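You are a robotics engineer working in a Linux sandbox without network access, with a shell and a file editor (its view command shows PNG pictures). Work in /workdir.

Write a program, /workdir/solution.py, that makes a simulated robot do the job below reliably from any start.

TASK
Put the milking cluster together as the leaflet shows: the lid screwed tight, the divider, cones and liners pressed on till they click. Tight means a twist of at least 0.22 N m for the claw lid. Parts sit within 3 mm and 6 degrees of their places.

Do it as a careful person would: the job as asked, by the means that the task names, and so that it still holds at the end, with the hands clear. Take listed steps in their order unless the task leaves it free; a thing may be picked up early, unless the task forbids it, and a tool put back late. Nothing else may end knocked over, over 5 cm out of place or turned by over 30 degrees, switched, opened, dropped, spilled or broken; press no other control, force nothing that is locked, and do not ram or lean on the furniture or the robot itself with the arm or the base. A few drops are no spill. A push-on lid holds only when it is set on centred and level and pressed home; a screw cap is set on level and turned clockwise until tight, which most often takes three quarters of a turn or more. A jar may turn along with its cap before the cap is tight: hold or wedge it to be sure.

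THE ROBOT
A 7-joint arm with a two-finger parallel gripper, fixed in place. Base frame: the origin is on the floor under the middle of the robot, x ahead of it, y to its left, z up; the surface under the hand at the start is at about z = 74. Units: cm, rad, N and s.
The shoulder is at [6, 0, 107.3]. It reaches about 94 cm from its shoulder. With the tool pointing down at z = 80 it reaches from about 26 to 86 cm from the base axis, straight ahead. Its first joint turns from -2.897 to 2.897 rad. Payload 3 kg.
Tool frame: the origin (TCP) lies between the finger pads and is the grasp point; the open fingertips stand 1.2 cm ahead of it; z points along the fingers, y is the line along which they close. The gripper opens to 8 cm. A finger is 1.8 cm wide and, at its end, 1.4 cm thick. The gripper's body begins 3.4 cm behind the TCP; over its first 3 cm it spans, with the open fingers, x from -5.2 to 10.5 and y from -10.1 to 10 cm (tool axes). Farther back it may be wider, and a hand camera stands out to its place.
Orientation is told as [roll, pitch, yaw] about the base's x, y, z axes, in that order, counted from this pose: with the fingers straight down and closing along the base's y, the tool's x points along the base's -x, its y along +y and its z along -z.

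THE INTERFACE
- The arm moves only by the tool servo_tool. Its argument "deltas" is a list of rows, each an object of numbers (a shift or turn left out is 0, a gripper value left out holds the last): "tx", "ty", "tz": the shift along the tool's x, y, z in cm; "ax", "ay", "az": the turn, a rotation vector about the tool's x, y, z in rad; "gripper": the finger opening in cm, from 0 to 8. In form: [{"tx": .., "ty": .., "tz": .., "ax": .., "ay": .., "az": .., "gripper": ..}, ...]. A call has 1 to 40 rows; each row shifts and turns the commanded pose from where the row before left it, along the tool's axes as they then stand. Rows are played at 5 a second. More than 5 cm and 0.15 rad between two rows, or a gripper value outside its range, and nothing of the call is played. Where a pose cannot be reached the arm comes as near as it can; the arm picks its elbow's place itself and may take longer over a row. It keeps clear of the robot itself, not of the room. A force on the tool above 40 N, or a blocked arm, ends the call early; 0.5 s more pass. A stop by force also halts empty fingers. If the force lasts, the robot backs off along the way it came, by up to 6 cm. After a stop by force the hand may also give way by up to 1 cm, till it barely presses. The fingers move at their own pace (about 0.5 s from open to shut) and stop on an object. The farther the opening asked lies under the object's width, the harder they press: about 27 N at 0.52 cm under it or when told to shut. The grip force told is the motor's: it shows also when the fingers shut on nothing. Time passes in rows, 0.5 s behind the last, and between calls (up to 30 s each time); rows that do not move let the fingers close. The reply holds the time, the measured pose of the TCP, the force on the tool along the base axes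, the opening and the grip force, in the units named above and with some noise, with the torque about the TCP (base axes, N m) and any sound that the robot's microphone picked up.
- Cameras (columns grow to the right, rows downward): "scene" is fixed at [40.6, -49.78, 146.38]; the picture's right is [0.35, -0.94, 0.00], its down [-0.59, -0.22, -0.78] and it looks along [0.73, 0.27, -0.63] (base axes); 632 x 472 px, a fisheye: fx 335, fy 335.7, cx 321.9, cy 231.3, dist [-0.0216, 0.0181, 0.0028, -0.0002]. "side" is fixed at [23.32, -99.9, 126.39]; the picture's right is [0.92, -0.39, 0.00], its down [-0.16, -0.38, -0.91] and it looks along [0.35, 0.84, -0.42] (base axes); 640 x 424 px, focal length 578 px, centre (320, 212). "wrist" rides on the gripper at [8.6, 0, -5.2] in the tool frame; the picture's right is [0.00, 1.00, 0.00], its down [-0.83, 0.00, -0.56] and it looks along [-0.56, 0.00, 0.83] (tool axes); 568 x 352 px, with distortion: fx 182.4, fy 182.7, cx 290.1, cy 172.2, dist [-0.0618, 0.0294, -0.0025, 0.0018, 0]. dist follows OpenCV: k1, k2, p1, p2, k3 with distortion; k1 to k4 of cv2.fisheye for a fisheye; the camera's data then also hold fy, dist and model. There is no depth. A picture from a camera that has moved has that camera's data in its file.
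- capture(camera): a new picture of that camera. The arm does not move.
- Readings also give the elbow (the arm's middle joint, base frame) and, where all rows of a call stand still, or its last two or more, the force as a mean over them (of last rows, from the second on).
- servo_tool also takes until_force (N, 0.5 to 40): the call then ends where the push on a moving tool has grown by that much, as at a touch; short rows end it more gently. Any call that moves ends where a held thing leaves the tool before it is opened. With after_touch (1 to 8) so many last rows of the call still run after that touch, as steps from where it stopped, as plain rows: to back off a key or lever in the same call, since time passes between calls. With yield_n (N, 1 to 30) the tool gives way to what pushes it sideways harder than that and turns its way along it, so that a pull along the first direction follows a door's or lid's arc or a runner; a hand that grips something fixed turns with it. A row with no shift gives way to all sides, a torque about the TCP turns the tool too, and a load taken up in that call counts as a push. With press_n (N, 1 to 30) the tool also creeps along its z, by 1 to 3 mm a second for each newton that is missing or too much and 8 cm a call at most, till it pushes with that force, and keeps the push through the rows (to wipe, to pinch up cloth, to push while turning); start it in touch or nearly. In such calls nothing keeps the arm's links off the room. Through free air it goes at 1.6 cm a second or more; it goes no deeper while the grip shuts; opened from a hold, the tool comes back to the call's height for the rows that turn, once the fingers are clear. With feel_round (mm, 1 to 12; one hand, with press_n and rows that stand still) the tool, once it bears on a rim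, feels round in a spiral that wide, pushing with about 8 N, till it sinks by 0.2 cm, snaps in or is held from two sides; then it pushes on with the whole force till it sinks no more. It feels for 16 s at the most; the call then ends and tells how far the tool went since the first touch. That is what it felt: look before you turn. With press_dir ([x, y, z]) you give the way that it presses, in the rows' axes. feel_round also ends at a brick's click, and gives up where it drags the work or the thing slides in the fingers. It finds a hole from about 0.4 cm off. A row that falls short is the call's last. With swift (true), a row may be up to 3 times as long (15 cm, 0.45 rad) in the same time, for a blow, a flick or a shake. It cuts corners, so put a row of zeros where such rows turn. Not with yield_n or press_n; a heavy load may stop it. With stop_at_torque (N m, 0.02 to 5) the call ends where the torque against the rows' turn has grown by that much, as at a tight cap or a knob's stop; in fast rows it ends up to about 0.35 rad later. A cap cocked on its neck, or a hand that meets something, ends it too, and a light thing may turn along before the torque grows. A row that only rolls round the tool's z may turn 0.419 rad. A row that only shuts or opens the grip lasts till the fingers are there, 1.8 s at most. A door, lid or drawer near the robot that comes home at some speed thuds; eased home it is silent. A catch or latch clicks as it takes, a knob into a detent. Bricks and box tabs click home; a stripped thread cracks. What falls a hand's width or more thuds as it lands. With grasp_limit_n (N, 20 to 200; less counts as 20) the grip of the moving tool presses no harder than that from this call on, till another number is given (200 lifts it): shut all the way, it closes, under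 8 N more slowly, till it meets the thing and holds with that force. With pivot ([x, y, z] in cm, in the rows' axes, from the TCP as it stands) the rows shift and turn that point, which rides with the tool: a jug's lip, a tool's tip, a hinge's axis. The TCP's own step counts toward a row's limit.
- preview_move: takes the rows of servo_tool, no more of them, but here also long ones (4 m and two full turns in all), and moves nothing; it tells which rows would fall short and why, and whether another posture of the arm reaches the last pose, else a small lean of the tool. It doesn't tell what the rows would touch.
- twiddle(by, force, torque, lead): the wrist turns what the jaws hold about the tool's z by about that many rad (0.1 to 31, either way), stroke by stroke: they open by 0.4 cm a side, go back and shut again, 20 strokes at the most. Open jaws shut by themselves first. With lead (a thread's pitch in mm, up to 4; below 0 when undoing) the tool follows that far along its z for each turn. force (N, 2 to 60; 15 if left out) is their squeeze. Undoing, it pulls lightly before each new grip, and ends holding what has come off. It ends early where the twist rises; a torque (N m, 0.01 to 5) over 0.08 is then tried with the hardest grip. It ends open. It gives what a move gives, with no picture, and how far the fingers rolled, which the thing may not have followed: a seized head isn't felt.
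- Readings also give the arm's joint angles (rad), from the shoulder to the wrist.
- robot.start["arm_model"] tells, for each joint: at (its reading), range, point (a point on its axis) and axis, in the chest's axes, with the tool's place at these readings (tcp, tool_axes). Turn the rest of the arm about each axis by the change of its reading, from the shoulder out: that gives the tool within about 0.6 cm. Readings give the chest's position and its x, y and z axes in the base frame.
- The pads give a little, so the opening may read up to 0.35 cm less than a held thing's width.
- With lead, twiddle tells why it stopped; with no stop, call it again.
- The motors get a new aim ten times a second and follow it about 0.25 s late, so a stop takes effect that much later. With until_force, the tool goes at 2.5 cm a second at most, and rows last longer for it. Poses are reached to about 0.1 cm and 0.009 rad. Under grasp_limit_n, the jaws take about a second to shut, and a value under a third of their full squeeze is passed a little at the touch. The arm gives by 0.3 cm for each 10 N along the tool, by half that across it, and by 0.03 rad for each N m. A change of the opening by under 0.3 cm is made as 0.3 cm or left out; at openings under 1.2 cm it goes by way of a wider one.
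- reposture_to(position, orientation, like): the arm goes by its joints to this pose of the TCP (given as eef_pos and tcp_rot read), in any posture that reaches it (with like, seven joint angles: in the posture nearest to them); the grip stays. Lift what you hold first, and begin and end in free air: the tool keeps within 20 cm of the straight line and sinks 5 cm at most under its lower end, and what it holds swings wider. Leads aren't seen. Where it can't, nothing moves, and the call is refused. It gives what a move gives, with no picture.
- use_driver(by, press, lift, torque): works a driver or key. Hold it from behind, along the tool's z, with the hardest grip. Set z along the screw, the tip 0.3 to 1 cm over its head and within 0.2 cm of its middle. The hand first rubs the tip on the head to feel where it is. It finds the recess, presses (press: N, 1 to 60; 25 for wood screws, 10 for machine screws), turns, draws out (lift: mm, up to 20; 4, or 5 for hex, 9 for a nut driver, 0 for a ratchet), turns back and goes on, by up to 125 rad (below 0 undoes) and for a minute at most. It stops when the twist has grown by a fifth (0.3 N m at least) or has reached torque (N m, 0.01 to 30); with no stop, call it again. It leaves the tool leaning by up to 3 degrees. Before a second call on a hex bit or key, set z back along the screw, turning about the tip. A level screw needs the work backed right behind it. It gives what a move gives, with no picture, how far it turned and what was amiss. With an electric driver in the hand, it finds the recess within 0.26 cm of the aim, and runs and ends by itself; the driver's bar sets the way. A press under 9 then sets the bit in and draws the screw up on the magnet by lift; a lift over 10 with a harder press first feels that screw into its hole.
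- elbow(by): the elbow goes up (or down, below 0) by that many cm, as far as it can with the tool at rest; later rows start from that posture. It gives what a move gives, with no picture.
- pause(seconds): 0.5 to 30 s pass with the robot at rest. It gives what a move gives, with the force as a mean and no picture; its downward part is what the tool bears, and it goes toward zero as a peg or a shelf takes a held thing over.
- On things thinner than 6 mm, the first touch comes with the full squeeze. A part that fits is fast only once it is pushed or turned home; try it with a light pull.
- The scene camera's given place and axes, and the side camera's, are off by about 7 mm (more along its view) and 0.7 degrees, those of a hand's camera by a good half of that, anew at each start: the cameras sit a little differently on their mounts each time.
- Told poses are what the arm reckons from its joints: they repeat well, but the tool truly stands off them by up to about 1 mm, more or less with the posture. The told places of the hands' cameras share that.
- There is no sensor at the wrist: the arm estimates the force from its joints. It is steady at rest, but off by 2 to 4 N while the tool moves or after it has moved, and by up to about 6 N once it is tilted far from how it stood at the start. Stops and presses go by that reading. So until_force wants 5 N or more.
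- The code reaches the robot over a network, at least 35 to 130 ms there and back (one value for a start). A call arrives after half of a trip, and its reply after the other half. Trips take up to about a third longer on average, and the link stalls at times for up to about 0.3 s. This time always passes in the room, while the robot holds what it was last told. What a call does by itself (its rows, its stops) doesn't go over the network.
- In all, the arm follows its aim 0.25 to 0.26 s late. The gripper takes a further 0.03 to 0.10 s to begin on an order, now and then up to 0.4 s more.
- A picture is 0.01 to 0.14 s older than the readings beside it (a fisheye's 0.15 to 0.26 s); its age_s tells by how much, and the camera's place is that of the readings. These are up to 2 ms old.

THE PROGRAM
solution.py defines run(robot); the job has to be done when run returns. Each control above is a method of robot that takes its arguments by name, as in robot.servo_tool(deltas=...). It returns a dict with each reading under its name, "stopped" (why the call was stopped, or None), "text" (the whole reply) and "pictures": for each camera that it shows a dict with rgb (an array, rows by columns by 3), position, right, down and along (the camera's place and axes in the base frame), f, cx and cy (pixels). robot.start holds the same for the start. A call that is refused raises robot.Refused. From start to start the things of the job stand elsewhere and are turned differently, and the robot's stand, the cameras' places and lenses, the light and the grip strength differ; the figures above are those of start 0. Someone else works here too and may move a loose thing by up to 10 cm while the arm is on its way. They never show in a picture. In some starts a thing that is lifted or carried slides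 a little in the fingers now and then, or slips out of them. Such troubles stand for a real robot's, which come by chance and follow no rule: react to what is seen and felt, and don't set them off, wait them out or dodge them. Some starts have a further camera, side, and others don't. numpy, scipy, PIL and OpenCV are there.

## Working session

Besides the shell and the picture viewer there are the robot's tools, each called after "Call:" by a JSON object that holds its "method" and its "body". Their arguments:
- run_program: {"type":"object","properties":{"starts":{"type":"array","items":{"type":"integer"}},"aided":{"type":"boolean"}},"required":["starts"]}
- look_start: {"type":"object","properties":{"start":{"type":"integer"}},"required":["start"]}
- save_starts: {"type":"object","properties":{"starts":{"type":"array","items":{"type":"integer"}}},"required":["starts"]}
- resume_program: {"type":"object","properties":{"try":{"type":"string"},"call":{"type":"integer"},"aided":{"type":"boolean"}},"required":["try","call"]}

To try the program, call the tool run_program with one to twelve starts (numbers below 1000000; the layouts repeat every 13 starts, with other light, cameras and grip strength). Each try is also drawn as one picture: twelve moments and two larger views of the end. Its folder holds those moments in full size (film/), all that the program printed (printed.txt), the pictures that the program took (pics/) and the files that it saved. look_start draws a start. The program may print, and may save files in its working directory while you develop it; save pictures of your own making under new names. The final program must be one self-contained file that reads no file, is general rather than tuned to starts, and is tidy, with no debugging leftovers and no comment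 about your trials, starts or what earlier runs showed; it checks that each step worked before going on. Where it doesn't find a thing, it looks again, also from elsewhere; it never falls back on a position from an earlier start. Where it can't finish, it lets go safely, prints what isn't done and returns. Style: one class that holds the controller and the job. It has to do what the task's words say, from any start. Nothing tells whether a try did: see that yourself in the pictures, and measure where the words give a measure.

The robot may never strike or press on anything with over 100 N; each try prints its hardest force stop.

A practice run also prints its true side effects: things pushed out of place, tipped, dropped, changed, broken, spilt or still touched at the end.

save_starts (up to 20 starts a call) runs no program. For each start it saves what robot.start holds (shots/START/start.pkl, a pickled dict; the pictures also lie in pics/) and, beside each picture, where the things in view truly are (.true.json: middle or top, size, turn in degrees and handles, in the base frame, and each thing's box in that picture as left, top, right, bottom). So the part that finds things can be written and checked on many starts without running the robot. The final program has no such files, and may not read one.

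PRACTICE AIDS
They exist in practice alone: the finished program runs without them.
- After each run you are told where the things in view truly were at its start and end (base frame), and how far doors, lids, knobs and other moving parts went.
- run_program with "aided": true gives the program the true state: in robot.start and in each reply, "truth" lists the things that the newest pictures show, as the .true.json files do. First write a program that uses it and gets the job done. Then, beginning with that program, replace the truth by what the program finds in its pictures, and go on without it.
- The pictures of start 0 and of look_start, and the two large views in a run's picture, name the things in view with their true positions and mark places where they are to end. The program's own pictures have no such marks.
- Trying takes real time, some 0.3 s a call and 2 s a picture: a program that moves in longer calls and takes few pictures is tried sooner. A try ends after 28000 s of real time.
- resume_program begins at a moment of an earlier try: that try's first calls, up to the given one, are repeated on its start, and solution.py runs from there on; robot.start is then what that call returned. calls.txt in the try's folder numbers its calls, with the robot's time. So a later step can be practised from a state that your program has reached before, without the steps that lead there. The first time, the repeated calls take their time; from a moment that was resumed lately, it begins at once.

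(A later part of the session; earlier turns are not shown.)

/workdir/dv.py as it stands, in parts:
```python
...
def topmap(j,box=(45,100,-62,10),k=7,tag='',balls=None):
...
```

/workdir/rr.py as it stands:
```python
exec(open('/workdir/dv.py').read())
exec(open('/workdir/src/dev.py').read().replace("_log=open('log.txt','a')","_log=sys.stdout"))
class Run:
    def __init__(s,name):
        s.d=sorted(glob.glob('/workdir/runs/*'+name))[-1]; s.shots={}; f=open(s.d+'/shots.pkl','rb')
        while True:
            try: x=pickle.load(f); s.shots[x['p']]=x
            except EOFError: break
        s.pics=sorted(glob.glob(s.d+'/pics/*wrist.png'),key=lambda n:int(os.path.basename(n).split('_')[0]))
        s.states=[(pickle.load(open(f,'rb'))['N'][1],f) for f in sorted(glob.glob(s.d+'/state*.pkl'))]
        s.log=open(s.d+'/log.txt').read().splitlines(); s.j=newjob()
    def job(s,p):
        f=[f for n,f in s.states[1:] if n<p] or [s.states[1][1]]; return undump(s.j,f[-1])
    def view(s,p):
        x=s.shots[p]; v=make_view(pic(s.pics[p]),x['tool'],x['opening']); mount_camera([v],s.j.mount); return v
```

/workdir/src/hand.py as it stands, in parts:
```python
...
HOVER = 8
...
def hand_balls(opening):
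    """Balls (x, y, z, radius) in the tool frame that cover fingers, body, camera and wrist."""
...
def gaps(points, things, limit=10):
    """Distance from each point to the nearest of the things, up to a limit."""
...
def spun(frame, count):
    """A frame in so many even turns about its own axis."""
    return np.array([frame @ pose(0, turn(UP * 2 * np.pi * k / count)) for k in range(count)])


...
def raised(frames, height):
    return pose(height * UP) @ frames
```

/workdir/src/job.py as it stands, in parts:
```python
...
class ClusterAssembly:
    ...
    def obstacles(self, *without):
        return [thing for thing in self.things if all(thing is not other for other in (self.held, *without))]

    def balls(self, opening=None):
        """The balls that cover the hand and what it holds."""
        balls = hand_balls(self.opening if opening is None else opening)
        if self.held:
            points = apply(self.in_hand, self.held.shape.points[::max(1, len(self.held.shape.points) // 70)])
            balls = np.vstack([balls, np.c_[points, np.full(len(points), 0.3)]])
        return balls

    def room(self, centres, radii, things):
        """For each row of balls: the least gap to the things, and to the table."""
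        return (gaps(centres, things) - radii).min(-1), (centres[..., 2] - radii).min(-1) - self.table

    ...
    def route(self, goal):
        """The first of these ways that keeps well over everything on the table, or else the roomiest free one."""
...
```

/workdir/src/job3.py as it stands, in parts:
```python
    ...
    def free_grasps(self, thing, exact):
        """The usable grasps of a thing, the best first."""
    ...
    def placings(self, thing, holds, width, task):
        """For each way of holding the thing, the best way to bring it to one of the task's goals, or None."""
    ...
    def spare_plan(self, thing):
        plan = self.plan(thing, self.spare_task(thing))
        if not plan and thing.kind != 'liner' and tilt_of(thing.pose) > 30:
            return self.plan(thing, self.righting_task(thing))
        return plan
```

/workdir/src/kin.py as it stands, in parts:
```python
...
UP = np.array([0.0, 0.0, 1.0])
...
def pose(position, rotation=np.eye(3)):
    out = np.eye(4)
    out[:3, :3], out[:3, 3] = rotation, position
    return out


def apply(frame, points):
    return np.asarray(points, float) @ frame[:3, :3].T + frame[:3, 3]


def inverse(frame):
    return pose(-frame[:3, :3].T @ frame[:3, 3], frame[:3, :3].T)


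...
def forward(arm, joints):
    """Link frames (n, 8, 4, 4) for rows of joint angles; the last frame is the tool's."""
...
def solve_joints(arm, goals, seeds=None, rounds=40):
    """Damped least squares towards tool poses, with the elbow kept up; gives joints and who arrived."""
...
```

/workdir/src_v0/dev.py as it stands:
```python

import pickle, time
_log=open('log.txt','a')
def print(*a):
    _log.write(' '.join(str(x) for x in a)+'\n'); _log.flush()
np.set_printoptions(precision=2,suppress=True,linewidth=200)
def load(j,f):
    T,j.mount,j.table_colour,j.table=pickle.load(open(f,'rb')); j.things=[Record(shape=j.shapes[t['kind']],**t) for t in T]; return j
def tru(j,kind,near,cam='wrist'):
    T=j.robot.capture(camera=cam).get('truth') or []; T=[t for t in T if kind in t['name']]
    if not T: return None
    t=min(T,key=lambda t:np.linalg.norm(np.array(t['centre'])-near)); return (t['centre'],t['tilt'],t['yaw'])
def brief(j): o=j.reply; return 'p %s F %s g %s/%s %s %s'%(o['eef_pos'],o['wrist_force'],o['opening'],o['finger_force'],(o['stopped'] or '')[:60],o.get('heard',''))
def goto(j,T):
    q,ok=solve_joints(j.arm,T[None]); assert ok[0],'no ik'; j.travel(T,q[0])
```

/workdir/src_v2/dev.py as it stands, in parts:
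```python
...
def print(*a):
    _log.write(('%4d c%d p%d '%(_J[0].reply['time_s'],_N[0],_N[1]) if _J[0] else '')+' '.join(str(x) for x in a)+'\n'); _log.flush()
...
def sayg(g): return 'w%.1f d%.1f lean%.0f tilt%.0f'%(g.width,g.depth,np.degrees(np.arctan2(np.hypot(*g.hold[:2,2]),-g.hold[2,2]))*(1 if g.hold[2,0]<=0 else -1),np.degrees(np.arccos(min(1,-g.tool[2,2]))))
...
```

```bash
cd /workdir; cat > e.py <<'E'
exec(open('rr.py').read())
R=Run('032_start52'); j=R.job(151); j.waiting=[]; j.dismissed=[]
j.joints=solve_joints(j.arm,R.shots[150]['tool'][None])[0][0]; j.tool=R.shots[150]['tool']
t=[t for t in j.things if t.kind=='liner' and t.seat is None][0]
G=j.free_grasps(t,False); seen=set()
for g in G:
    k=(g.width,g.depth)
    if k not in seen: seen.add(k); print(sayg(g),'%.1f'%g.cost,[b.kind for b in g.blockers],g.tool[:3,3],g.back)
p=j.spare_plan(t); g=p.grasp; print('plan',sayg(g),p.cost)
j.held,j.in_hand,j.width,j.opening=t,inverse(g.tool)@t.pose,g.width,4.9
j.tool=raised(g.tool,8); j.joints=g.above
pl=j.placings(t,[inverse(j.in_hand)],j.width,p.task)[0]; print('to',pl.tool[:3,3],'\n',j.joints,'\n',pl.above)
cs=[j.joints,*j.route(pl.above)]
for a,b in zip(cs,cs[1:]):
    for q in np.linspace(a,b,6):
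        T=forward(j.arm,q)[0,7]; B=j.balls(); print(q,T[:3,3],'room %.1f'%j.room(apply(T,B[:,:3]),B[:,3],j.obstacles())[0])
cv2.imwrite('v/a.png',topmap(j,box=(45,108,-62,10),balls=np.c_[apply(g.tool,hand_balls(8)[:,:3]),hand_balls(8)[:,3]]))
E
python e.py 2>&1 | cut -c1-170 | head -40
```

```text
w5.9 d1.6 lean-72 tilt39 5.7 [] [ 86.56 -36.48  78.15] [-0.5   1.03  0.09  1.26  0.67  0.29 -1.94]
w5.2 d1.9 lean-72 tilt39 6.2 [] [ 86.37 -36.47  78.39] [-0.5   1.02  0.09  1.28  0.68  0.29 -2.56]
plan w5.9 d1.6 lean-72 tilt39 5.885438778949361
to [55.59 22.91 78.28] 
 [-0.47  1.2   0.06  0.92  0.46  0.44 -1.7 ] 
 [ 0.65  0.37 -0.08  2.2  -1.    0.8   1.39]
[-0.47  1.2   0.06  0.92  0.46  0.44 -1.7 ] [ 86.56 -36.48  86.15] room -0.1
[-0.47  1.15  0.06  0.92  0.46  0.44 -1.7 ] [ 87.41 -36.91  90.6 ] room 1.3
[-0.47  1.1   0.06  0.92  0.46  0.44 -1.7 ] [ 88.05 -37.24  95.08] room 2.9
[-0.47  1.05  0.06  0.92  0.46  0.44 -1.7 ] [ 88.49 -37.46  99.59] room 4.6
[-0.47  1.    0.06  0.92  0.46  0.44 -1.7 ] [ 88.74 -37.58 104.13] room 5.0
[-0.47  0.95  0.06  0.92  0.46  0.44 -1.7 ] [ 88.78 -37.6  108.67] room 5.0
[-0.47  0.95  0.06  0.92  0.46  0.44 -1.7 ] [ 88.78 -37.6  108.67] room 5.0
[-0.24  0.78  0.04  1.17  0.17  0.51 -1.08] [ 90.67 -18.3  106.51] room 5.0
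[-0.02  0.62  0.01  1.43 -0.12  0.59 -0.46] [ 86.7   -1.57 104.31] room 5.0
[ 0.2   0.45 -0.02  1.69 -0.42  0.66  0.15] [ 78.74  11.27 102.45] room 5.0
[ 0.43  0.28 -0.05  1.94 -0.71  0.73  0.77] [ 68.78  19.96 101.07] room 5.0
[ 0.65  0.12 -0.08  2.2  -1.    0.8   1.39] [ 58.4   25.06 100.12] room 5.0
[ 0.65  0.12 -0.08  2.2  -1.    0.8   1.39] [ 58.4   25.06 100.12] room 5.0
[ 0.65  0.17 -0.08  2.2  -1.    0.8   1.39] [58.06 24.8  97.29] room 5.0
[ 0.65  0.22 -0.08  2.2  -1.    0.8   1.39] [57.61 24.45 94.48] room 5.0
[ 0.65  0.27 -0.08  2.2  -1.    0.8   1.39] [57.05 24.02 91.71] room 5.0
[ 0.65  0.32 -0.08  2.2  -1.    0.8   1.39] [56.37 23.51 88.97] room 5.0
[ 0.65  0.37 -0.08  2.2  -1.    0.8   1.39] [55.59 22.91 86.28] room 5.0
```

```bash
cd /workdir; cat >> e.py <<'E'
j.tool=g.tool; j.joints=solve_joints(j.arm,g.tool[None],g.above)[0][0]
ways = [[UP * 1, UP * 1, UP * HOVER]]
ways += [[UP * 1, UP * 1.5 + aside, UP * HOVER + aside] for length in (2, 4, 7) for aside in spun(np.eye(4), 12)[:, :3, 0] * length]
balls,start=j.balls(),j.tool
ok=solve_joints(j.arm, np.array([pose(way[-1]) @ start for way in ways]), j.joints)[1]
print('WAYS')
for way,o in zip(ways,ok):
    shifts = np.vstack([np.linspace(a, b, 6) for a, b in zip(way, way[1:])])
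    free = j.room(apply(start, balls[:, :3]) + shifts[:, None], balls[:, 3], j.obstacles())[0]
    if free.min()>-0.5: print(way[-1],o,free.round(1))
for o in j.obstacles():
    r=gaps(apply(raised(start,8),balls[:,:3]),[o])-balls[:,3]
    if r.min()<2: print(o.kind,r.min(),balls[r.argmin()])
E
python e.py 2>&1 | sed -n '/WAYS/,$p' | cut -c1-170 | head -40
```

```text
WAYS
[0. 0. 8.] True [-0.5 -0.5 -0.5 -0.5 -0.5 -0.5 -0.5 -0.5 -0.5 -0.3 -0.3 -0.1]
[2. 0. 8.] True [-0.5 -0.4 -0.3 -0.2 -0.   0.3  0.3 -0.3 -0.4 -0.5 -0.5 -0.5]
[-2.  0.  8.] True [-0.5 -0.5 -0.5 -0.5 -0.5 -0.4 -0.4 -0.2 -0.1  0.4  1.   1.6]
[-1.73 -1.    8.  ] True [-0.5 -0.3 -0.1  0.1  0.1  0.2  0.2  0.2  0.5  0.8  1.2  1.7]
[-1.   -1.73  8.  ] True [-0.5 -0.1  0.2  0.5  0.8  1.1  1.1  0.9  0.9  1.2  1.4  1.7]
[-0. -2.  8.] True [-0.5 -0.1  0.3  0.7  1.1  1.5  1.5  1.4  1.2  1.1  1.3  1.6]
[ 1.   -1.73  8.  ] True [-0.5 -0.1  0.2  0.5  0.9  1.3  1.3  1.2  1.2  1.   0.8  0.9]
[ 1.73 -1.    8.  ] False [-0.5 -0.3 -0.   0.2  0.5  0.8  0.8  0.5  0.5  0.5  0.3  0.1]
[4. 0. 8.] False [-0.5 -0.3  0.1  0.5  0.9  1.1  1.1  0.9  0.5  0.1 -0.3 -0.5]
[-4.  0.  8.] True [-0.5 -0.5 -0.5 -0.2 -0.3  0.2  0.2  0.8  1.4  2.1  2.7  3.3]
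[-3.46 -2.    8.  ] True [-0.5 -0.1  0.1  0.3  0.8  1.5  1.5  1.8  2.1  2.5  3.   3.5]
[-2.   -3.46  8.  ] True [-0.5  0.2  0.9  1.3  1.9  2.5  2.5  2.6  2.7  3.   3.2  3.6]
[-0. -4.  8.] False [-0.5  0.3  1.1  1.9  2.6  3.3  3.3  3.1  3.   3.   3.1  3.2]
[ 2.   -3.46  8.  ] False [-0.5  0.2  0.9  1.6  2.4  3.   3.   2.9  2.9  2.8  2.6  2.5]
[ 3.46 -2.    8.  ] False [-0.5 -0.   0.5  1.1  1.7  2.   2.   2.   1.8  1.5  1.5  1.5]
[7. 0. 8.] False [-0.5 -0.1  0.7  0.9  1.   1.1  1.1  1.6  1.8  2.1  1.5  1. ]
[-7.  0.  8.] True [-0.5 -0.5 -0.2  0.3  1.5  0.7  0.7  0.8  1.2  2.   2.5  3.3]
[-6.06 -3.5   8.  ] True [-0.5  0.2  0.5  1.6  2.   1.4  1.4  1.5  1.8  2.4  3.2  3.9]
[-3.5  -6.06  8.  ] True [-0.5  0.7  1.6  2.7  2.8  2.5  2.5  3.6  3.9  4.3  5.   5. ]
[-0. -7.  8.] False [-0.5  0.9  2.3  3.5  4.7  4.9  4.9  5.   5.   5.   5.   5. ]
[ 3.5  -6.06  8.  ] False [-0.5  0.7  2.   3.2  4.4  5.   5.   5.   5.   5.   5.   5. ]
[ 6.06 -3.5   8.  ] False [-0.5  0.4  1.4  2.   2.6  3.2  3.2  3.9  4.1  3.7  3.4  3.2]
leaflet -0.06445594429969786 [-6.54  3.68  4.67  0.3 ]
```

View /workdir/v/a.png

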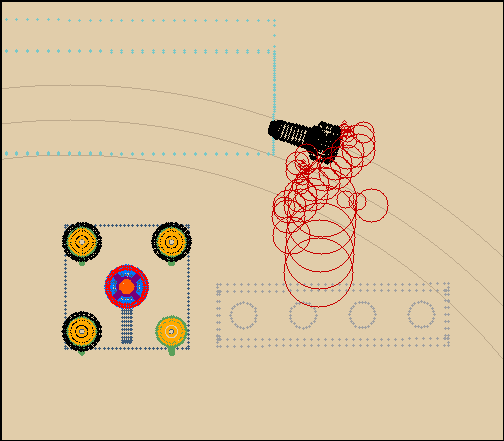

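```bash
cd /workdir && wc -l src/*.py && cat src/job4.py
```

```text
    48 src/dev.py
    14 src/drop.py
    87 src/explore.py
   166 src/fit.py
   118 src/hand.py
     6 src/head.py
   148 src/job.py
   239 src/job2.py
   173 src/job3.py
   158 src/job4.py
   334 src/job5.py
    96 src/kin.py
    88 src/parts.py
   177 src/search.py
    89 src/shapes.py
     4 src/tail.py
  1945 total

    # ------------------------------------------------------------ handling

    def track(self, thing):
        """Follows a resting thing in a new picture; gives the motion by which its pose was corrected."""
        before = thing.pose
        self.refine(thing, [self.picture()], WIDER, LEVEL if thing.kind == 'ball' else FLAT)
        motion = thing.pose @ inverse(before)
        shift = np.linalg.norm(middle(thing) - apply(inverse(motion), middle(thing)))
        print('  track', say(thing), 'shift %.2f turn %.1f' % (shift, np.degrees(yaw_of(motion))), true_pose(self, thing))  # dbg
        if not in_sight(thing):
            thing.pose = before
            raise Trouble(f'the {thing.kind} is not where it was', middle(thing))
        if shift > 0.8 or abs(yaw_of(motion)) > 0.25:
            raise Trouble(f'the {thing.kind} has moved', middle(thing))
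        return motion

    def pick(self, thing, grasp):
        self.grip(grasp.opening)
        self.travel(backed(grasp.tool, HOVER), grasp.back)
        tool = self.track(thing) @ grasp.tool
        self.settle(backed(tool, 3.5))
        tool = self.track(thing) @ tool
        self.settle(backed(tool, 3))
        if self.slide(tool, 0.5, until_force=9) and np.linalg.norm(self.tool[:3, 3] - tool[:3, 3]) > 0.3:
            raise Trouble(f'the fingers met something at the {thing.kind}', middle(thing))
        self.settle(tool)
        in_hand = pose((inverse(self.tool) @ tool)[:3, 3] * (1, 0, 1)) @ inverse(grasp.hold)
        self.grip(grasp.width - 1.1 if thing.kind == 'liner' and 1 < grasp.depth < 2 else 0)
        print('  gripped', brief(self))  # dbg
        widest = max(grip[2] for grip in GRIPS[thing.kind]) if tilt_of(thing.pose) > 30 else grasp.width
        if not 0.5 * grasp.width < self.opening < widest + 0.4 or self.reply['finger_force'] < 3:
            raise Trouble(f'the fingers missed the {thing.kind}', middle(thing))
        self.held, self.in_hand, self.width = thing, in_hand, max(grasp.width, self.opening)
        thing.seat, thing.fast = None, False
        self.lift()

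    def lift(self):
        """Raises what is held, drawing it aside where something stands over it, or inwards at the end of the reach."""
        ways = [[UP * 1, UP * 1, UP * HOVER]]
        ways += [[UP * 1, UP * 1.5 + aside, UP * HOVER + aside] for length in (2, 4, 7)
                 for aside in spun(np.eye(4), 12)[:, :3, 0] * length]
        balls, merits, start = self.balls(), [], self.tool
        for way in ways:
            shifts = np.vstack([np.linspace(a, b, 6) for a, b in zip(way, way[1:])])
            free = self.room(apply(start, balls[:, :3]) + shifts[:, None], balls[:, 3], self.obstacles())[0]
            if not merits and free.min() > min(free[0], 0.5) - 0.15:
                free[:] = 0.4
            far = np.linalg.norm((start[:3, 3] + way[-1] - self.arm.points[0])[:2]) - 79
            merits.append(np.minimum(free, 0.4).mean() + min(free.min(), 0.1) - 0.01 * np.linalg.norm(way[-1][:2])
                          - 0.025 * max(0, far))
        ends = np.array([pose(way[-1]) @ start for way in ways])
        best = np.argmax(merits + 10.0 * solve_joints(self.arm, ends, self.joints)[1])
        for shift in ways[best] if best else ways[0][2:]:
            self.slide(pose(shift) @ start, 1.2)
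        print('  lifted', ways[best][-1], brief(self))  # dbg

    def check_hold(self, view):
        """Measures in a picture how the held thing sits in the fingers, and takes over what has slid."""
        seen = Thing(self.held.kind, self.held.shape, self.in_hand)
        if seen.kind == 'liner':
            seen.shape = make_shape([turned(LINER, np.diag([1, self.opening / self.width, 1, 1]))], cell=0.3)
        swivel, roll = 1e-5 if seen.kind == 'ball' else 0.3, 0.3 if seen.kind == 'divider' else 0.02
        seen.slack = np.array([1, 0.02, 1, 0.02, swivel, roll])
        view = Record(**{**vars(view), 'camera': inverse(view.tool) @ view.camera})
        judge(fit([seen], [view], (12, 8, 5, 3, 2, 1.5)), self.table_colour)
        shift = seen.pose[:3, 3] - self.in_hand[:3, 3]
        sight = unit(self.in_hand[:3, 3] - CAMERA)
        across = np.linalg.norm(shift - (shift @ sight) * sight)
        spin = Rotation.from_matrix(seen.pose[:3, :3] @ self.in_hand[:3, :3].T).as_rotvec()
        print('  hold', seen.kind, 'e%.2f' % seen.edges, shift, 'across %.2f' % across, np.degrees(spin).round(1), true_hold(self))  # dbg
        if seen.edges > 0.5 and (across > 0.2 or np.linalg.norm(shift) > 0.5 or abs(spin[1]) > 0.07):
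            print('  SLID')  # dbg
            self.in_hand = seen.pose
        elif seen.kind == 'divider':
            self.in_hand = self.in_hand @ pose(0, turn(UP * yaw_of(inverse(self.in_hand) @ seen.pose)))

    def bring(self, task):
        """Carries what is held to above a goal of the task."""
        placing = self.placings(self.held, [inverse(self.in_hand)], self.width, task)[0]
        if not placing or placing.blockers:
            raise Trouble(f'there is no way to set the {self.held.kind} down')
        self.travel(raised(placing.tool, HOVER), placing.above)
        return placing

    def let_go(self, opening):
        thing, self.held = self.held, None
        self.grip(opening)
        self.slide(backed(self.tool, HOVER), 1.2)
        return thing

    def set_down(self, task):
        """Puts what is held on a spare spot, and sees how it has come to rest."""
        placing = self.bring(task)
        self.check_hold(self.picture())
        tool = placing.goal @ inverse(self.in_hand)
        self.slide(raised(tool, 1.5))
        self.slide(tool, 0.3, until_force=8)
        thing = self.let_go(placing.opening)
        landed = raised(placing.goal, self.table - apply(placing.goal, thing.shape.points)[:, 2].min())
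        thing.pose, thing.moves = landed, thing.moves + 1
        views = [self.picture()] + self.look_at(middle(thing), (0.5,), 24, 0.4, thing)
        if self.refine(thing, views, (5, 3, 2, 1.5)) < 0.7:
            self.refine_from(thing, views, [landed, self.rested(thing)])
        self.find_nipples(thing, views)
        print('  set down', say(thing), true_pose(self, thing))  # dbg
        if thing.belief < 0.5 or thing.slack is not FLAT:
            thing.doubtful = True
            self.search(landed[:3, 3])

    def reach_down(self, tools, width, opening, thing):
        """Goes to just above the best of some tool poses on a thing."""
        option = min(self.rate(tools, width, opening, self.obstacles(thing)), key=self.effort, default=None)
        if not option or option.blockers:
            raise Trouble(f'the hand has no room at the {thing.kind}')
        self.grip(opening)
        self.travel(backed(option.tool, HOVER), option.back)
        return option.tool

    def force(self):
        return np.array(self.reply.get('mean force', self.reply['wrist_force']))

    def at_rest(self):
        """The force that the tool reads while it touches nothing; from here on, listens for a click."""
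        self.command('pause', seconds=0.5)
        self.clicked = False
        return self.force()

    def push(self, rest, most, lowest):
        """Pushes down step by step, giving way sideways, until a click, a force or a height of the tool."""
        for _ in range(30):
            force = self.force() - rest
            print('    push', force, brief(self))  # dbg
            if self.clicked or force[2] > most or self.tool[2, 3] < lowest:
                return
            aside = np.clip(force * (1, 1, 0) * 0.008, -0.06, 0.06) * (np.linalg.norm(force) > 5)
            if self.slide(pose(aside - UP * (0.25 if force[2] < 25 else 0.15)) @ self.tool, 0.3) and force[2] > 20:
                return

    def lower(self, rest, tool):
        """Lowers a gripped part into its mate, feeling round for the way in if it lands on the rim."""
        self.push(rest, 7, tool[2, 3] - 0.3)
        print('  lowered %.2f' % (self.tool[2, 3] - tool[2, 3]), brief(self), true_hold(self))  # dbg
        if self.tool[2, 3] > tool[2, 3] + 0.55:
            self.command('servo_tool', deltas=[{'tz': 0.0}] * 3, press_n=10, feel_round=6,
                         press_dir=(-self.tool[2, :3]).tolist())
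            print('  felt', self.reply.get('the tool went since the first touch'), brief(self))  # dbg

    def click(self, rest, lowest):
        """Pushes a part home, ending with short strokes if a steady push does not do it; tells whether it clicked."""
        self.push(rest, 33, lowest)
        for stroke in (0.6, 1.0):
            if not self.clicked and self.tool[2, 3] > lowest:
                self.slide(raised(self.tool, -stroke), 2)
                print('    stroke', brief(self))  # dbg
                self.push(rest, 30, lowest)
        self.slide(raised(self.tool, max(0.0, (self.force() - rest)[2] - 3) / 20))
        return self.clicked
```

```bash
cd /workdir && cat src/job5.py
```

```text
    # ------------------------------------------------------------ the steps

    def mount_part(self, task):
        """Sets the held part on its seat and, where the grip allows it, makes it fast."""
        thing, step = self.held, STEPS[self.held.kind]
        placing = self.bring(task)
        above = step.entry - step.let_go
        self.settle(raised(placing.tool, above + 2))
        self.check_hold(self.picture())
        tool = placing.goal @ inverse(self.in_hand)
        self.settle(raised(tool, above + 0.4))
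        rest = self.at_rest()
        if step.let_go:
            self.slide(tool, 0.3, until_force=9)
            print('  lowered %.2f' % (self.tool[2, 3] - tool[2, 3]), brief(self), true_hold(self))  # dbg
        elif thing.kind == 'lid':
            self.push(rest, 7, tool[2, 3] - 0.3)
            print('  lowered %.2f' % (self.tool[2, 3] - tool[2, 3]), brief(self), true_hold(self))  # dbg
        else:
            self.lower(rest, tool)
        if thing.kind in ('divider', 'cone'):
            thing.fast = self.click(rest, tool[2, 3] - 0.5)
        thing.seat, self.held = task.seat, None
        if thing.kind == 'lid':
            thing.fast = self.tighten()
        self.let_go(max(placing.opening, self.opening))
        self.inspect(thing)

    def tighten(self):
        """Screws down the lid between the fingers; tells whether it ended tight."""
        for _ in range(3):
            reply = self.command('twiddle', by=12, force=30, torque=0.4, lead=3)
            print('  twiddle', reply.get('fingers rolled'), brief(self))  # dbg
            if 'rose to the torque' in reply['text']:
                return True
        return False

    def inspect(self, thing):
        """Sees how a part sits. One that is off its seat counts as loose again, one too high as not fast."""
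        kind, seat = thing.kind, thing.seat
        thing.pose = pose(seat[:3, 3], turn(UP * yaw_of(thing.pose)))
        slack = LEVEL if kind == 'ball' else LOOSE
        views = self.look_at(middle(thing), (0,), 18, 0.1) if kind == 'ball' else [self.picture()]
        if kind in ('seal', 'lid', 'divider', 'shell'):
            views += self.look_at(middle(thing), (-0.6, 0.6) if kind in NIPPLES else (-1.3, 1.3), 17, 0.8, thing)
        for more in ((-1.6, 0, 1.6), None):
            self.refine(thing, views, WIDE, slack)
            self.find_nipples(thing, views, slack)
            off, tilt = middle(thing) - seat[:3, 3] - UP * thing.shape.middle[2], tilt_of(thing.pose)
            print('  inspect', say(thing), off, true_pose(self, thing))  # dbg
            there = in_sight(thing) and sits_on(thing, seat)
            if not more or there and abs(off[2]) < 0.7 and (kind != 'shell' or thing.nipples > 30):
                break
            views += self.look_at(middle(thing), more, 20, 0.6, thing)
            thing.pose = pose(seat[:3, 3], turn(UP * yaw_of(thing.pose)))
        thing.checked = True
        if not there and not (thing.fast and kind in FELT_HOME):
            thing.seat, thing.fast = None, False
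            self.blame(thing, 1)
            raise Trouble(f'the {kind} is not on its seat', seat[:3, 3])
        if kind in ('ball', 'shell'):
            thing.fast = kind == 'ball' or off[2] < 0.4
        elif kind in ('seal', 'lid') and (off[2] > 0.28 or tilt > 5):
            thing.fast = False
        thing.pose = pose(seat[:3, 3], turn(UP * yaw_of(thing.pose)))

    def press_on(self, thing):
        """Presses a part home with the fingertips."""
        opening, top, loose = {'seal': (5.45, 0.4, 1.3), 'divider': (0.6, 2.2, 1.2), 'cone': (1.3, 4.3, 1.8),
                               'liner': (2.4, 9.7, 0.8)}[thing.kind]
        home = raised(thing.seat, top + FINGERTIP)
        tool = self.reach_down(straight_down(raised(home, loose)), opening - 0.6, opening, thing)
        self.settle(tool)
        rest = self.at_rest()
        if thing.kind == 'seal':
            self.push(rest, 15, home[2, 3] - 0.3)
            thing.fast = True
        else:
            thing.fast = self.click(rest, home[2, 3] - 0.5)
        print('  pressed %.2f' % (self.tool[2, 3] - home[2, 3]), thing.fast)  # dbg
        self.slide(backed(tool, HOVER), 1.2)
        self.inspect(thing)

    def screw_again(self, lid):
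        """Slackens a lid that is not tight and home, and screws it down anew."""
        tool = self.reach_down(straight_down(raised(lid.seat, 1.7)), 6, 8, lid)
        self.slide(tool, 0.5, until_force=9)
        self.command('twiddle', by=-3, force=45, lead=-3)
        lid.fast = self.tighten()
        self.let_go(8)
        self.inspect(lid)

    def turn_on_seat(self, thing):
        """Turns a part where it sits until its nipples point the right way, and lets it sink as far as it will."""
        height, _, width, depth = GRIPS[thing.kind][0][:4]
        half = pose(0, turn(UP * twist_of(thing) / 2))
        tool = self.reach_down(straight_down(raised(thing.seat, height + depth)), width, width + 2, thing)
        self.settle(backed(tool @ inverse(half), 3))
        self.settle(tool @ inverse(half))
        rest = self.at_rest()
        self.grip(0)
        self.settle(tool @ half)
        self.lower(rest, tool)
        self.let_go(width + 2)
        thing.pose = thing.seat
        self.inspect(thing)

    def move_rack(self, rack, goals):
        """Shifts the rack, just clear of the table, to the first of some poses that leaves room for it and the hand."""
        holds = np.array([pose((0, y, 8.1), leaning(yaw, lean)) for y in np.arange(-10, 11, 2.5)
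                          for yaw in (-np.pi / 2, np.pi / 2) for lean in (0, -0.2, 0.2)])
        others = self.obstacles(rack)
        starts = {option.index: option for option in self.rate(rack.pose @ holds, 7, 8, others)}
        choices = []
        for rank, goal in enumerate(goals):
            way = [pose(share * (goal - rack.pose)[:3, 3]) @ rack.pose for share in np.linspace(0.15, 1, 8)]
            points = carried(np.array(way), rack.shape.points)
            swept = [thing for thing in others if gaps(points, [thing]).min()
                     < min(0.5, gaps(apply(rack.pose, rack.shape.points), [thing]).min() - 0.7)]
            if all(map(self.movable, swept)):
                for end in self.rate(goal @ holds, 7, 8, others):
                    if end.index in starts:
                        start = starts[end.index]
                        cost = 0.2 * rank + abs(holds[end.index, 1, 3]) / 10 + np.abs(start.back - end.back).max()
                        choices.append(Record(start=start, goal=goal, cost=cost + start.cost + end.cost,
                                              blockers=swept + start.blockers + end.blockers))
        choice = min(choices, key=self.effort, default=None)
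        if not choice:
            rack.moves += 2
            raise Trouble('there is no room to shift the rack')
        if choice.blockers:
            return self.clear_away(choice.blockers[0], rack)
        print('rack', rack.pose[:3, 3], choice.goal[:3, 3])  # dbg
        self.grip(8)
        self.travel(backed(choice.start.tool, HOVER), choice.start.back)
        self.settle(backed(choice.start.tool, 3))
        self.slide(choice.start.tool, 0.5, until_force=9)
        self.grip(0)
        print('  gripped', brief(self))  # dbg
        if not 6.4 < self.opening < 7.3:
            raise Trouble('the fingers missed the rack', middle(rack))
        start, left = self.tool, rack.pose
        self.rack_home = left if self.rack_home is None else self.rack_home
        end = choice.goal @ inverse(left) @ start
        for tool in (raised(start, 0.7), raised(end, 0.7)):
            if self.slide(tool, 0.5, until_force=25):
                break
        self.slide(raised(self.tool, start[2, 3] - self.tool[2, 3]), 0.3)
        print('  slid', brief(self))  # dbg
        rack.pose, rack.moves = self.tool @ inverse(start) @ left, rack.moves + 1
        rack.pose = pose((*rack.pose[:2, 3], self.table), turn(UP * yaw_of(rack.pose)))
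        self.grip(8)
        self.slide(backed(self.tool, HOVER), 1.2)
        self.search((left + rack.pose)[:3, 3] / 2 + (left - rack.pose)[:3, 3] * 0.4)

    def clear_away(self, thing, waiting=None):
        """Moves a thing that is in the way of another, or first what is in its own way."""
        self.waiting += filter(None, [waiting])
        print('clear', say(thing))  # dbg
        if thing.kind == 'rack':
            toward = unit((self.arm.points[0] - thing.pose[:3, 3]) @ thing.pose[:3, :3] * (1, 0, 0))
            return self.move_rack(thing, [thing.pose @ pose(toward * far + (0, aside, 0))
                                          for far in (15, 12, 9) for aside in (0, -3, 3)])
        plan = self.spare_plan(thing)
        if not plan:
            thing.moves += 2
            raise Trouble(f'the {thing.kind} cannot be moved out of the way')
        self.carry_out(plan)

    def carry_out(self, plan):
        thing = plan.thing
        print('plan', say(thing), 'seat' if plan.task.seat is not None else 'spare', 'cost %.1f' % plan.cost, sayg(plan.grasp), [t.kind for t in plan.blockers])  # dbg
        if plan.blockers:
            return self.clear_away(plan.blockers[0], thing)
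        try:
            self.pick(thing, plan.grasp)
            if plan.task.seat is None:
                self.set_down(plan.task)
            else:
                self.mount_part(plan.task)
        except Trouble:
            self.blame(thing, 1)
            raise

    def blame(self, thing, count):
        """Counts failures with a loose part: after some it gets a closer look, after more it is sought elsewhere."""
        thing.failures += count
        if thing in self.things and thing.seat is None and thing is not self.held:
            thing.doubtful = thing.failures > 1
            if thing.failures > 3:
                self.dismiss(thing)

    def loose(self, *kinds):
        """The parts of these kinds that are not on the claw yet, the nearest to it first."""
        return sorted((thing for thing in self.things if thing.kind in kinds and thing.seat is None),
                      key=lambda thing: np.linalg.norm(middle(thing) - middle(self.claw)))

    def install(self, kind, seat):
        """Takes the next step towards having a part of this kind on the seat."""
        task, plans = self.seat_task(kind, seat), []
        for thing in self.loose(kind):
            plans += filter(None, [self.plan(thing, task)])
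            if any(self.effort(plan) < 2.5 for plan in plans):
                break
        if not any(self.effort(plan) < 4 or set(plan.blockers) - set(plan.grasp.blockers) for plan in plans):
            for thing in self.loose(kind):
                for plan in filter(None, [self.spare_plan(thing)]):
                    plan.cost += 3 + 3 * thing.moves
                    plans.append(plan)
        if not plans:
            thing = self.loose(kind)[0]
            self.blame(thing, 2)
            raise Trouble(f'no {kind} can be taken', middle(thing))
        self.carry_out(min(plans, key=self.effort))

    def walled_in(self):
        """A loose part near the claw that will be hard to take once the parts before it are mounted."""
        present, order = self.things, list(STEPS)
        for thing in self.loose(*order):
            if np.linalg.norm(middle(thing) - middle(self.claw)) < 26 and not thing.moves and not thing.failures:
                before = order[:order.index(thing.kind)]
                self.things = [other for other in present if other.kind not in before]
                self.things += [Thing(kind, self.shapes[kind], seat, seat)
                                for kind in before for seat in self.seats(kind)]
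                later = self.free_grasps(thing, False)
                self.things = present
                if not later or self.effort(later[0]) > 2.5:
                    now = self.free_grasps(thing, False)
                    if now and (not later or self.effort(later[0]) > min(grasp.cost for grasp in now) + 1.5):
                        return thing

    def covered(self, thing):
        """Whether a later part has been put on this one."""
        later = list(STEPS)[list(STEPS).index(thing.kind) + 1:]
        return any(np.allclose(other.seat[:2, 3], thing.seat[:2, 3], atol=1)
                   for other in self.things if other.kind in later and other.seat is not None)

    def advance(self):
        """Does the next thing that is to be done; tells whether there was any."""
        self.waiting = []
        if self.extent is None:
            self.survey()
        if not any(thing.seat is not None for thing in self.things):
            thing = self.walled_in()
            if thing:
                self.clear_away(thing)
                return True
        for kind in STEPS:
            for thing in self.things:
                if thing.kind == kind and thing.seat is not None and not self.covered(thing):
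                    if not thing.checked:
                        self.inspect(thing)
                    twisted = kind in NIPPLES and abs(twist_of(thing)) > (0.036 if thing.presses < 2 else 0.06)
                    if (twisted or not thing.fast) and thing.presses < 5:
                        thing.presses += 1
                        if kind == 'shell' or twisted and (thing.fast or thing.presses == 1):
                            self.turn_on_seat(thing)
                        else:
                            (self.screw_again if kind == 'lid' else self.press_on)(thing)
                        return True
            for seat in self.free_seats(kind):
                if not self.loose(kind):
                    raise Trouble(f'a {kind} is nowhere to be seen', middle(self.claw))
                self.install(kind, seat)
                return True
        return False

    def recover(self, trouble):
        """Frees the hand after a trouble, and looks at what has changed."""
        for thing in self.things:
            thing.checked &= thing.kind != 'shell'
        if self.held:
            self.lift()
            upright = self.spare_task(self.held)
            placing = self.placings(self.held, [inverse(self.in_hand)], self.width, upright)[0]
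            self.set_down(upright if placing and not placing.blockers else self.righting_task(self.held))
        else:
            if self.reply['finger_force'] > 3:
                self.grip(min(8, self.opening + 2))
            if self.room(apply(self.tool, self.balls()[:, :3]), self.balls()[:, 3], self.things)[0] < 2.5:
                self.slide(backed(self.tool, 6), 1.2)
        self.grip(8)
        if self.extent is not None:
            self.search(trouble.place)

    def put_rack_back(self):
        """Returns the rack to where it stood; tells whether there was anything to do."""
        for rack in self.things:
            if rack.kind == 'rack' and self.rack_home is not None and np.linalg.norm(rack.pose - self.rack_home) > 1.5:
                self.move_rack(rack, [self.rack_home])
                return True
        return False

    def persist(self, step):
        """Repeats a step while it finds something to do, recovering from troubles unless they keep coming."""
        trouble, in_a_row = None, 0
        for _ in range(130):
            try:
                if trouble:
                    self.recover(trouble)
                if not step():
                    return
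                trouble, in_a_row = None, 0
            except Exception as error:
                trouble, in_a_row = error if isinstance(error, Trouble) else Trouble(str(error)), in_a_row + 1
                print('TROUBLE', trouble, trouble.place, brief(self), '' if isinstance(error, Trouble) else traceback.format_exc())  # dbg
                if in_a_row > 9:
                    print(f'Giving up: {trouble}.')
                    return

    def undone(self):
        """What is not as the leaflet shows."""
        for kind in STEPS:
            good = sum(thing.kind == kind and thing.fast and (kind not in NIPPLES or abs(twist_of(thing)) < 0.1)
                       for thing in self.things)
            if good < KINDS[kind].count:
                yield f'{KINDS[kind].count - good} {kind}'

    def leave(self):
        """Lowers anything still held until it touches, lets go and takes the hand away."""
        if self.held:
            lowest = apply(self.held.pose, self.held.shape.points)[:, 2].min()
            self.slide(raised(self.tool, self.table - lowest), 0.5, until_force=9)
        if self.held or self.reply['finger_force'] > 3:
            self.let_go(min(8, self.opening + 2))
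        self.slide(raised(self.tool, HOVER), until_force=15)

    def run(self):
        for step in (self.advance, self.put_rack_back, self.leave):
            self.persist(step)
        undone = ', '.join(self.undone())
        print(f'Not done: {undone} not properly in place.' if undone else 'The cluster is assembled.')
        print('END', self.reply['time_s'])  # dbg
```

```bash
cd /workdir && cat src/job3.py
```

```text
    # ------------------------------------------------------------ planning

    def movable(self, thing):
        return thing.kind in (*STEPS, 'rack') and thing.seat is None and thing.moves < 4 and thing not in self.waiting

    def rate(self, tools, width, opening, things):
        """Rates tool poses for taking or leaving a thing: the open hand goes along its axis, the shut one straight up.

        Gives those that can be used, each with a cost and with the movable things that are in its way."""
        wide, shut = hand_balls(opening), hand_balls(width + 0.6)
        index, joints, _ = self.reachable(tools, wide, [thing for thing in things if not self.movable(thing)], 0.08)
        if not len(index):
            return []
        tools = tools[index]
        back, usable = solve_joints(self.arm, backed(tools, HOVER), joints, 12)
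        above, lifted = solve_joints(self.arm, raised(tools, HOVER), joints, 12)
        sweeps = [(wide, backed(tools, away)) for away in (0, 1.5, 4, HOVER)]
        sweeps += [(shut, raised(tools, up)) for up in (0, 2.5, 6)]
        centres = np.hstack([carried(frames, balls[:, :3]) for balls, frames in sweeps]
                            + [forearm_balls(self.arm, forward(self.arm, each)) for each in (joints, back)])
        radii = np.concatenate([balls[:, 3] for balls, _ in sweeps] + [FOREARM_RADII] * 2)
        wanted = np.where(radii > 1.35, 1.5, 0.7)
        tightness = np.maximum(0, wanted + radii + self.table - centres[..., 2])[:, radii > 1.35].max(1)
        usable &= lifted
        blockers = [[] for _ in index]
        for thing in things:
            room = gaps(centres, [thing], 8) - radii
            hit = room.min(1) < (0.15 if self.movable(thing) else 0.05)
            tightness = np.maximum(tightness, (wanted - room).max(1) * ~hit)
            usable &= ~hit | self.movable(thing)
            for k in np.flatnonzero(hit):
                blockers[k].append(thing)
        strain = sum(np.maximum(0, 0.35 - np.minimum(q - self.arm.low, self.arm.high - q)).sum(1)
                     for q in (joints, back))
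        cost = 1.2 * tightness + 1.5 * (1 + tools[:, 2, 2]) + strain + 0.1 * np.abs(back - self.joints).max(1)
        return [Record(index=index[k], tool=tools[k], cost=cost[k], blockers=blockers[k], back=back[k], above=above[k],
                       opening=opening) for k in np.flatnonzero(usable)]

    def effort(self, option):
        """An option's cost, with that of moving things out of its way."""
        return option.cost + sum(4 + 2 * thing.moves + 3 * (thing.kind == 'rack') for thing in option.blockers)

    def free_grasps(self, thing, exact):
        """The usable grasps of a thing, the best first."""
        found, every = [], grasps_of(thing, exact)
        for width in {grasp.width for grasp in every}:
            grasps = [grasp for grasp in every if grasp.width == width]
            tools = np.array([grasp.tool for grasp in grasps])
            for spare in (2.0, 1.0):
                opening = min(8, width + spare)
                balls = [(hand_balls(opening), away) for away in (0, 1.5, 4)] + [(hand_balls(width + 0.6), 0)]
                room = [self.room(carried(backed(tools, away), each[:, :3]), each[:, 3], [thing])[0]
                        for each, away in balls]
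                fits = np.flatnonzero(np.min(room, 0) > 0.05)
                for option in self.rate(tools[fits], width, opening, self.obstacles(thing)):
                    grasp = grasps[fits[option.index]]
                    option.cost += grasp.cost + (2 - spare) * 0.7 + min(thing.failures, 2) * self.dice.random()
                    found.append(Record(**{**vars(grasp), **vars(option)}))
        return sorted(found, key=self.effort)

    def placings(self, thing, holds, width, task):
        """For each way of holding the thing, the best way to bring it to one of the task's goals, or None."""
        others = self.obstacles(thing)
        goals, costs = map(np.array, zip(*map(task.goals, holds)))
        tools = (goals @ np.array(holds)[:, None]).reshape(-1, 4, 4)
        best, under = [None] * len(holds), []
        if task.seat is not None:
            path = carried(np.array([raised(task.seat, height) for height in (0, 2, 4, 6)]), thing.shape.points)
            loose = [other for other in others if other.seat is None and other.kind in STEPS]
            under = [other for other in loose if gaps(path, [other]).min() < 0.3]
            if thing.kind == 'lid':  # the hand swings right round while it screws
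                balls = hand_balls(7)
                circle = carried(straight_down(raised(task.seat, 1.4)), balls[:, :3])
                under += [other for other in loose
                          if other not in under and (gaps(circle, [other]) - balls[:, 3]).min() < 0.8]
        for option in self.rate(tools, width, min(8, width + (3 if task.seat is None else 1)), others):
            which, k = divmod(option.index, goals.shape[1])
            option.goal, option.cost = goals[which, k], option.cost + costs[which, k]
            option.blockers += [other for other in under if other not in option.blockers]
            if best[which] is None or self.effort(option) < self.effort(best[which]):
                best[which] = option
        return best

    def plan(self, thing, task):
        """The cheapest grasp, with the placing that goes with it, by which the thing gets to a goal of the task."""
        grasps = {}
        for grasp in self.free_grasps(thing, task.seat is not None):
            grasps.setdefault((grasp.hold[slice(2, 3) if task.seat is None else ...] + 1e-4).round(2).tobytes(), grasp)
        grasps, plans = list(grasps.values()), []
        while grasps and not any(self.effort(plan) < self.effort(grasps[0]) + 1 for plan in plans):
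            batch = [grasp for grasp in grasps if grasp.width == grasps[0].width][:12]
            grasps = [grasp for grasp in grasps if not any(grasp is other for other in batch)]
            placings = self.placings(thing, [grasp.hold for grasp in batch], batch[0].width, task)
            for grasp, placing in zip(batch, placings):
                if placing:
                    plans.append(Record(thing=thing, task=task, grasp=grasp, cost=grasp.cost + placing.cost,
                                        blockers=grasp.blockers + placing.blockers))
        return min(plans, key=self.effort, default=None)

    def seats(self, kind):
        step = STEPS[kind]
        return [self.claw.pose @ pose(place + UP * step.home, turn(UP * np.pi)) for place in step.places]

    def free_seats(self, kind):
        taken = [thing.seat for thing in self.things if thing.kind == kind and thing.seat is not None]
        return [seat for seat in self.seats(kind) if not any(np.allclose(seat, other) for other in taken)]

    def seat_task(self, kind, seat):
        """The poses in which a part may be let go on its seat."""
        turns = spun(raised(seat, STEPS[kind].let_go), {'shell': 1, 'divider': 4}.get(kind, 24))
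        drops = (0, 0.2, 0.4, 0.6) if kind in ('ball', 'seal') else (0, 0.8) if kind == 'liner' else (0,)
        goals = np.vstack([raised(turns, drop) for drop in drops]), np.repeat(drops, len(turns)) * 2
        return Record(seat=seat, goals=lambda hold: goals)

    def spare_spots(self, thing, count):
        """Free and handy spots of the table with their costs, away from the claw and from things that wait for room."""
        spots = np.stack(np.meshgrid(np.arange(*self.extent[:2], 2), np.arange(*self.extent[2:], 2), self.table), -1)
        spots = spots.reshape(-1, 3)
        others, size = self.obstacles(thing), 5.5 if thing.kind == 'liner' else 3
        low, high = (gaps(spots + UP * height, others, 15) - size for height in (1, 11))
        border = np.abs(spots[:, [0, 0, 1, 1]] - self.extent).min(1)
        merit = (np.minimum(low, 5) / 2 + np.minimum(high, 9) / 3 + np.minimum(border, 8) / 6 - 10 * (low < 1.5)
                 - ((np.linalg.norm((spots - self.arm.points[0])[:, :2], axis=1) - 60) / 10) ** 2
                 - np.linalg.norm(spots - middle(thing), axis=1) / 60)
        for other in [self.claw, *self.waiting]:
            merit -= np.maximum(0, 12 + other.shape.reach - np.linalg.norm((spots - middle(other))[:, :2], axis=1)) / 2
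        best = merit.max()
        for _ in range(count):
            k = merit.argmax()
            yield spots[k], (best - merit[k]) / 2
            merit[np.linalg.norm(spots - spots[k], axis=1) < 7] = -np.inf

    def spare_task(self, thing):
        """The poses in which a part may be put on a spare spot: upright, or a liner with its mouth to the robot."""
        goals, costs = [], []
        for spot, cost in self.spare_spots(thing, 6):
            if thing.kind == 'liner':
                for off in np.radians((0, -45, 45, -90, 90)):
                    heading = np.arctan2(*(self.arm.points[0] - spot)[1::-1]) + off
                    goals += list(spun(pose(spot) @ resting(thing.shape, 78, heading), 2))
                    costs += [cost + abs(off) / 2] * 2
            else:
                for drop in (0, 0.5, 1) if thing.kind == 'seal' else (0,):
                    goals += list(spun(pose(spot + UP * drop), 12))
                    costs += [cost + drop] * 12
        return Record(seat=None, goals=lambda hold: (raised(np.array(goals), 0.15), np.array(costs)))

    def righting_task(self, thing):
        """For a part that cannot be stood up in one move: to let it go just over the table, as upright as can be."""
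        spots = list(self.spare_spots(thing, 2))
        rotations = [leaning(yaw, lean) @ turn((roll, 0, 0)) for yaw in np.arange(6) * np.pi / 3
                     for lean in np.arange(-1.5, 0.9, 0.125) for roll in (0, -0.5, 0.5)]
        tools = np.array([pose(spot, rotation) for spot, _ in spots for rotation in rotations])
        costs = np.repeat([cost for _, cost in spots], len(rotations))
        balls, points = hand_balls(8), thing.shape.points
        hand = (carried(tools, balls[:, :3])[..., 2] - balls[:, 3]).min(1) - 0.6
        tipping = np.arctan2(points[points[:, 2] < 0.1, 0].max(), thing.shape.middle[2])

        def goals(hold):
            poses = tools @ inverse(hold)
            part = carried(poses, points[::3])[..., 2].min(1) - 0.15
            poses[:, 2, 3] += self.table - np.minimum(hand, part)
            tilts = np.arccos(np.clip(np.abs(poses[:, 2, 2]) if thing.kind == 'seal' else poses[:, 2, 2], -1, 1))
            toppling = 14 * np.minimum(tilts / tipping, 1) ** 2 + 8 * np.maximum(0, tilts - 1.4)
            return poses, costs + toppling + 0.8 * np.maximum(0, part - hand)
        return Record(seat=None, goals=goals)

    def spare_plan(self, thing):
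        plan = self.plan(thing, self.spare_task(thing))
        if not plan and thing.kind != 'liner' and tilt_of(thing.pose) > 30:
            return self.plan(thing, self.righting_task(thing))
        return plan
```

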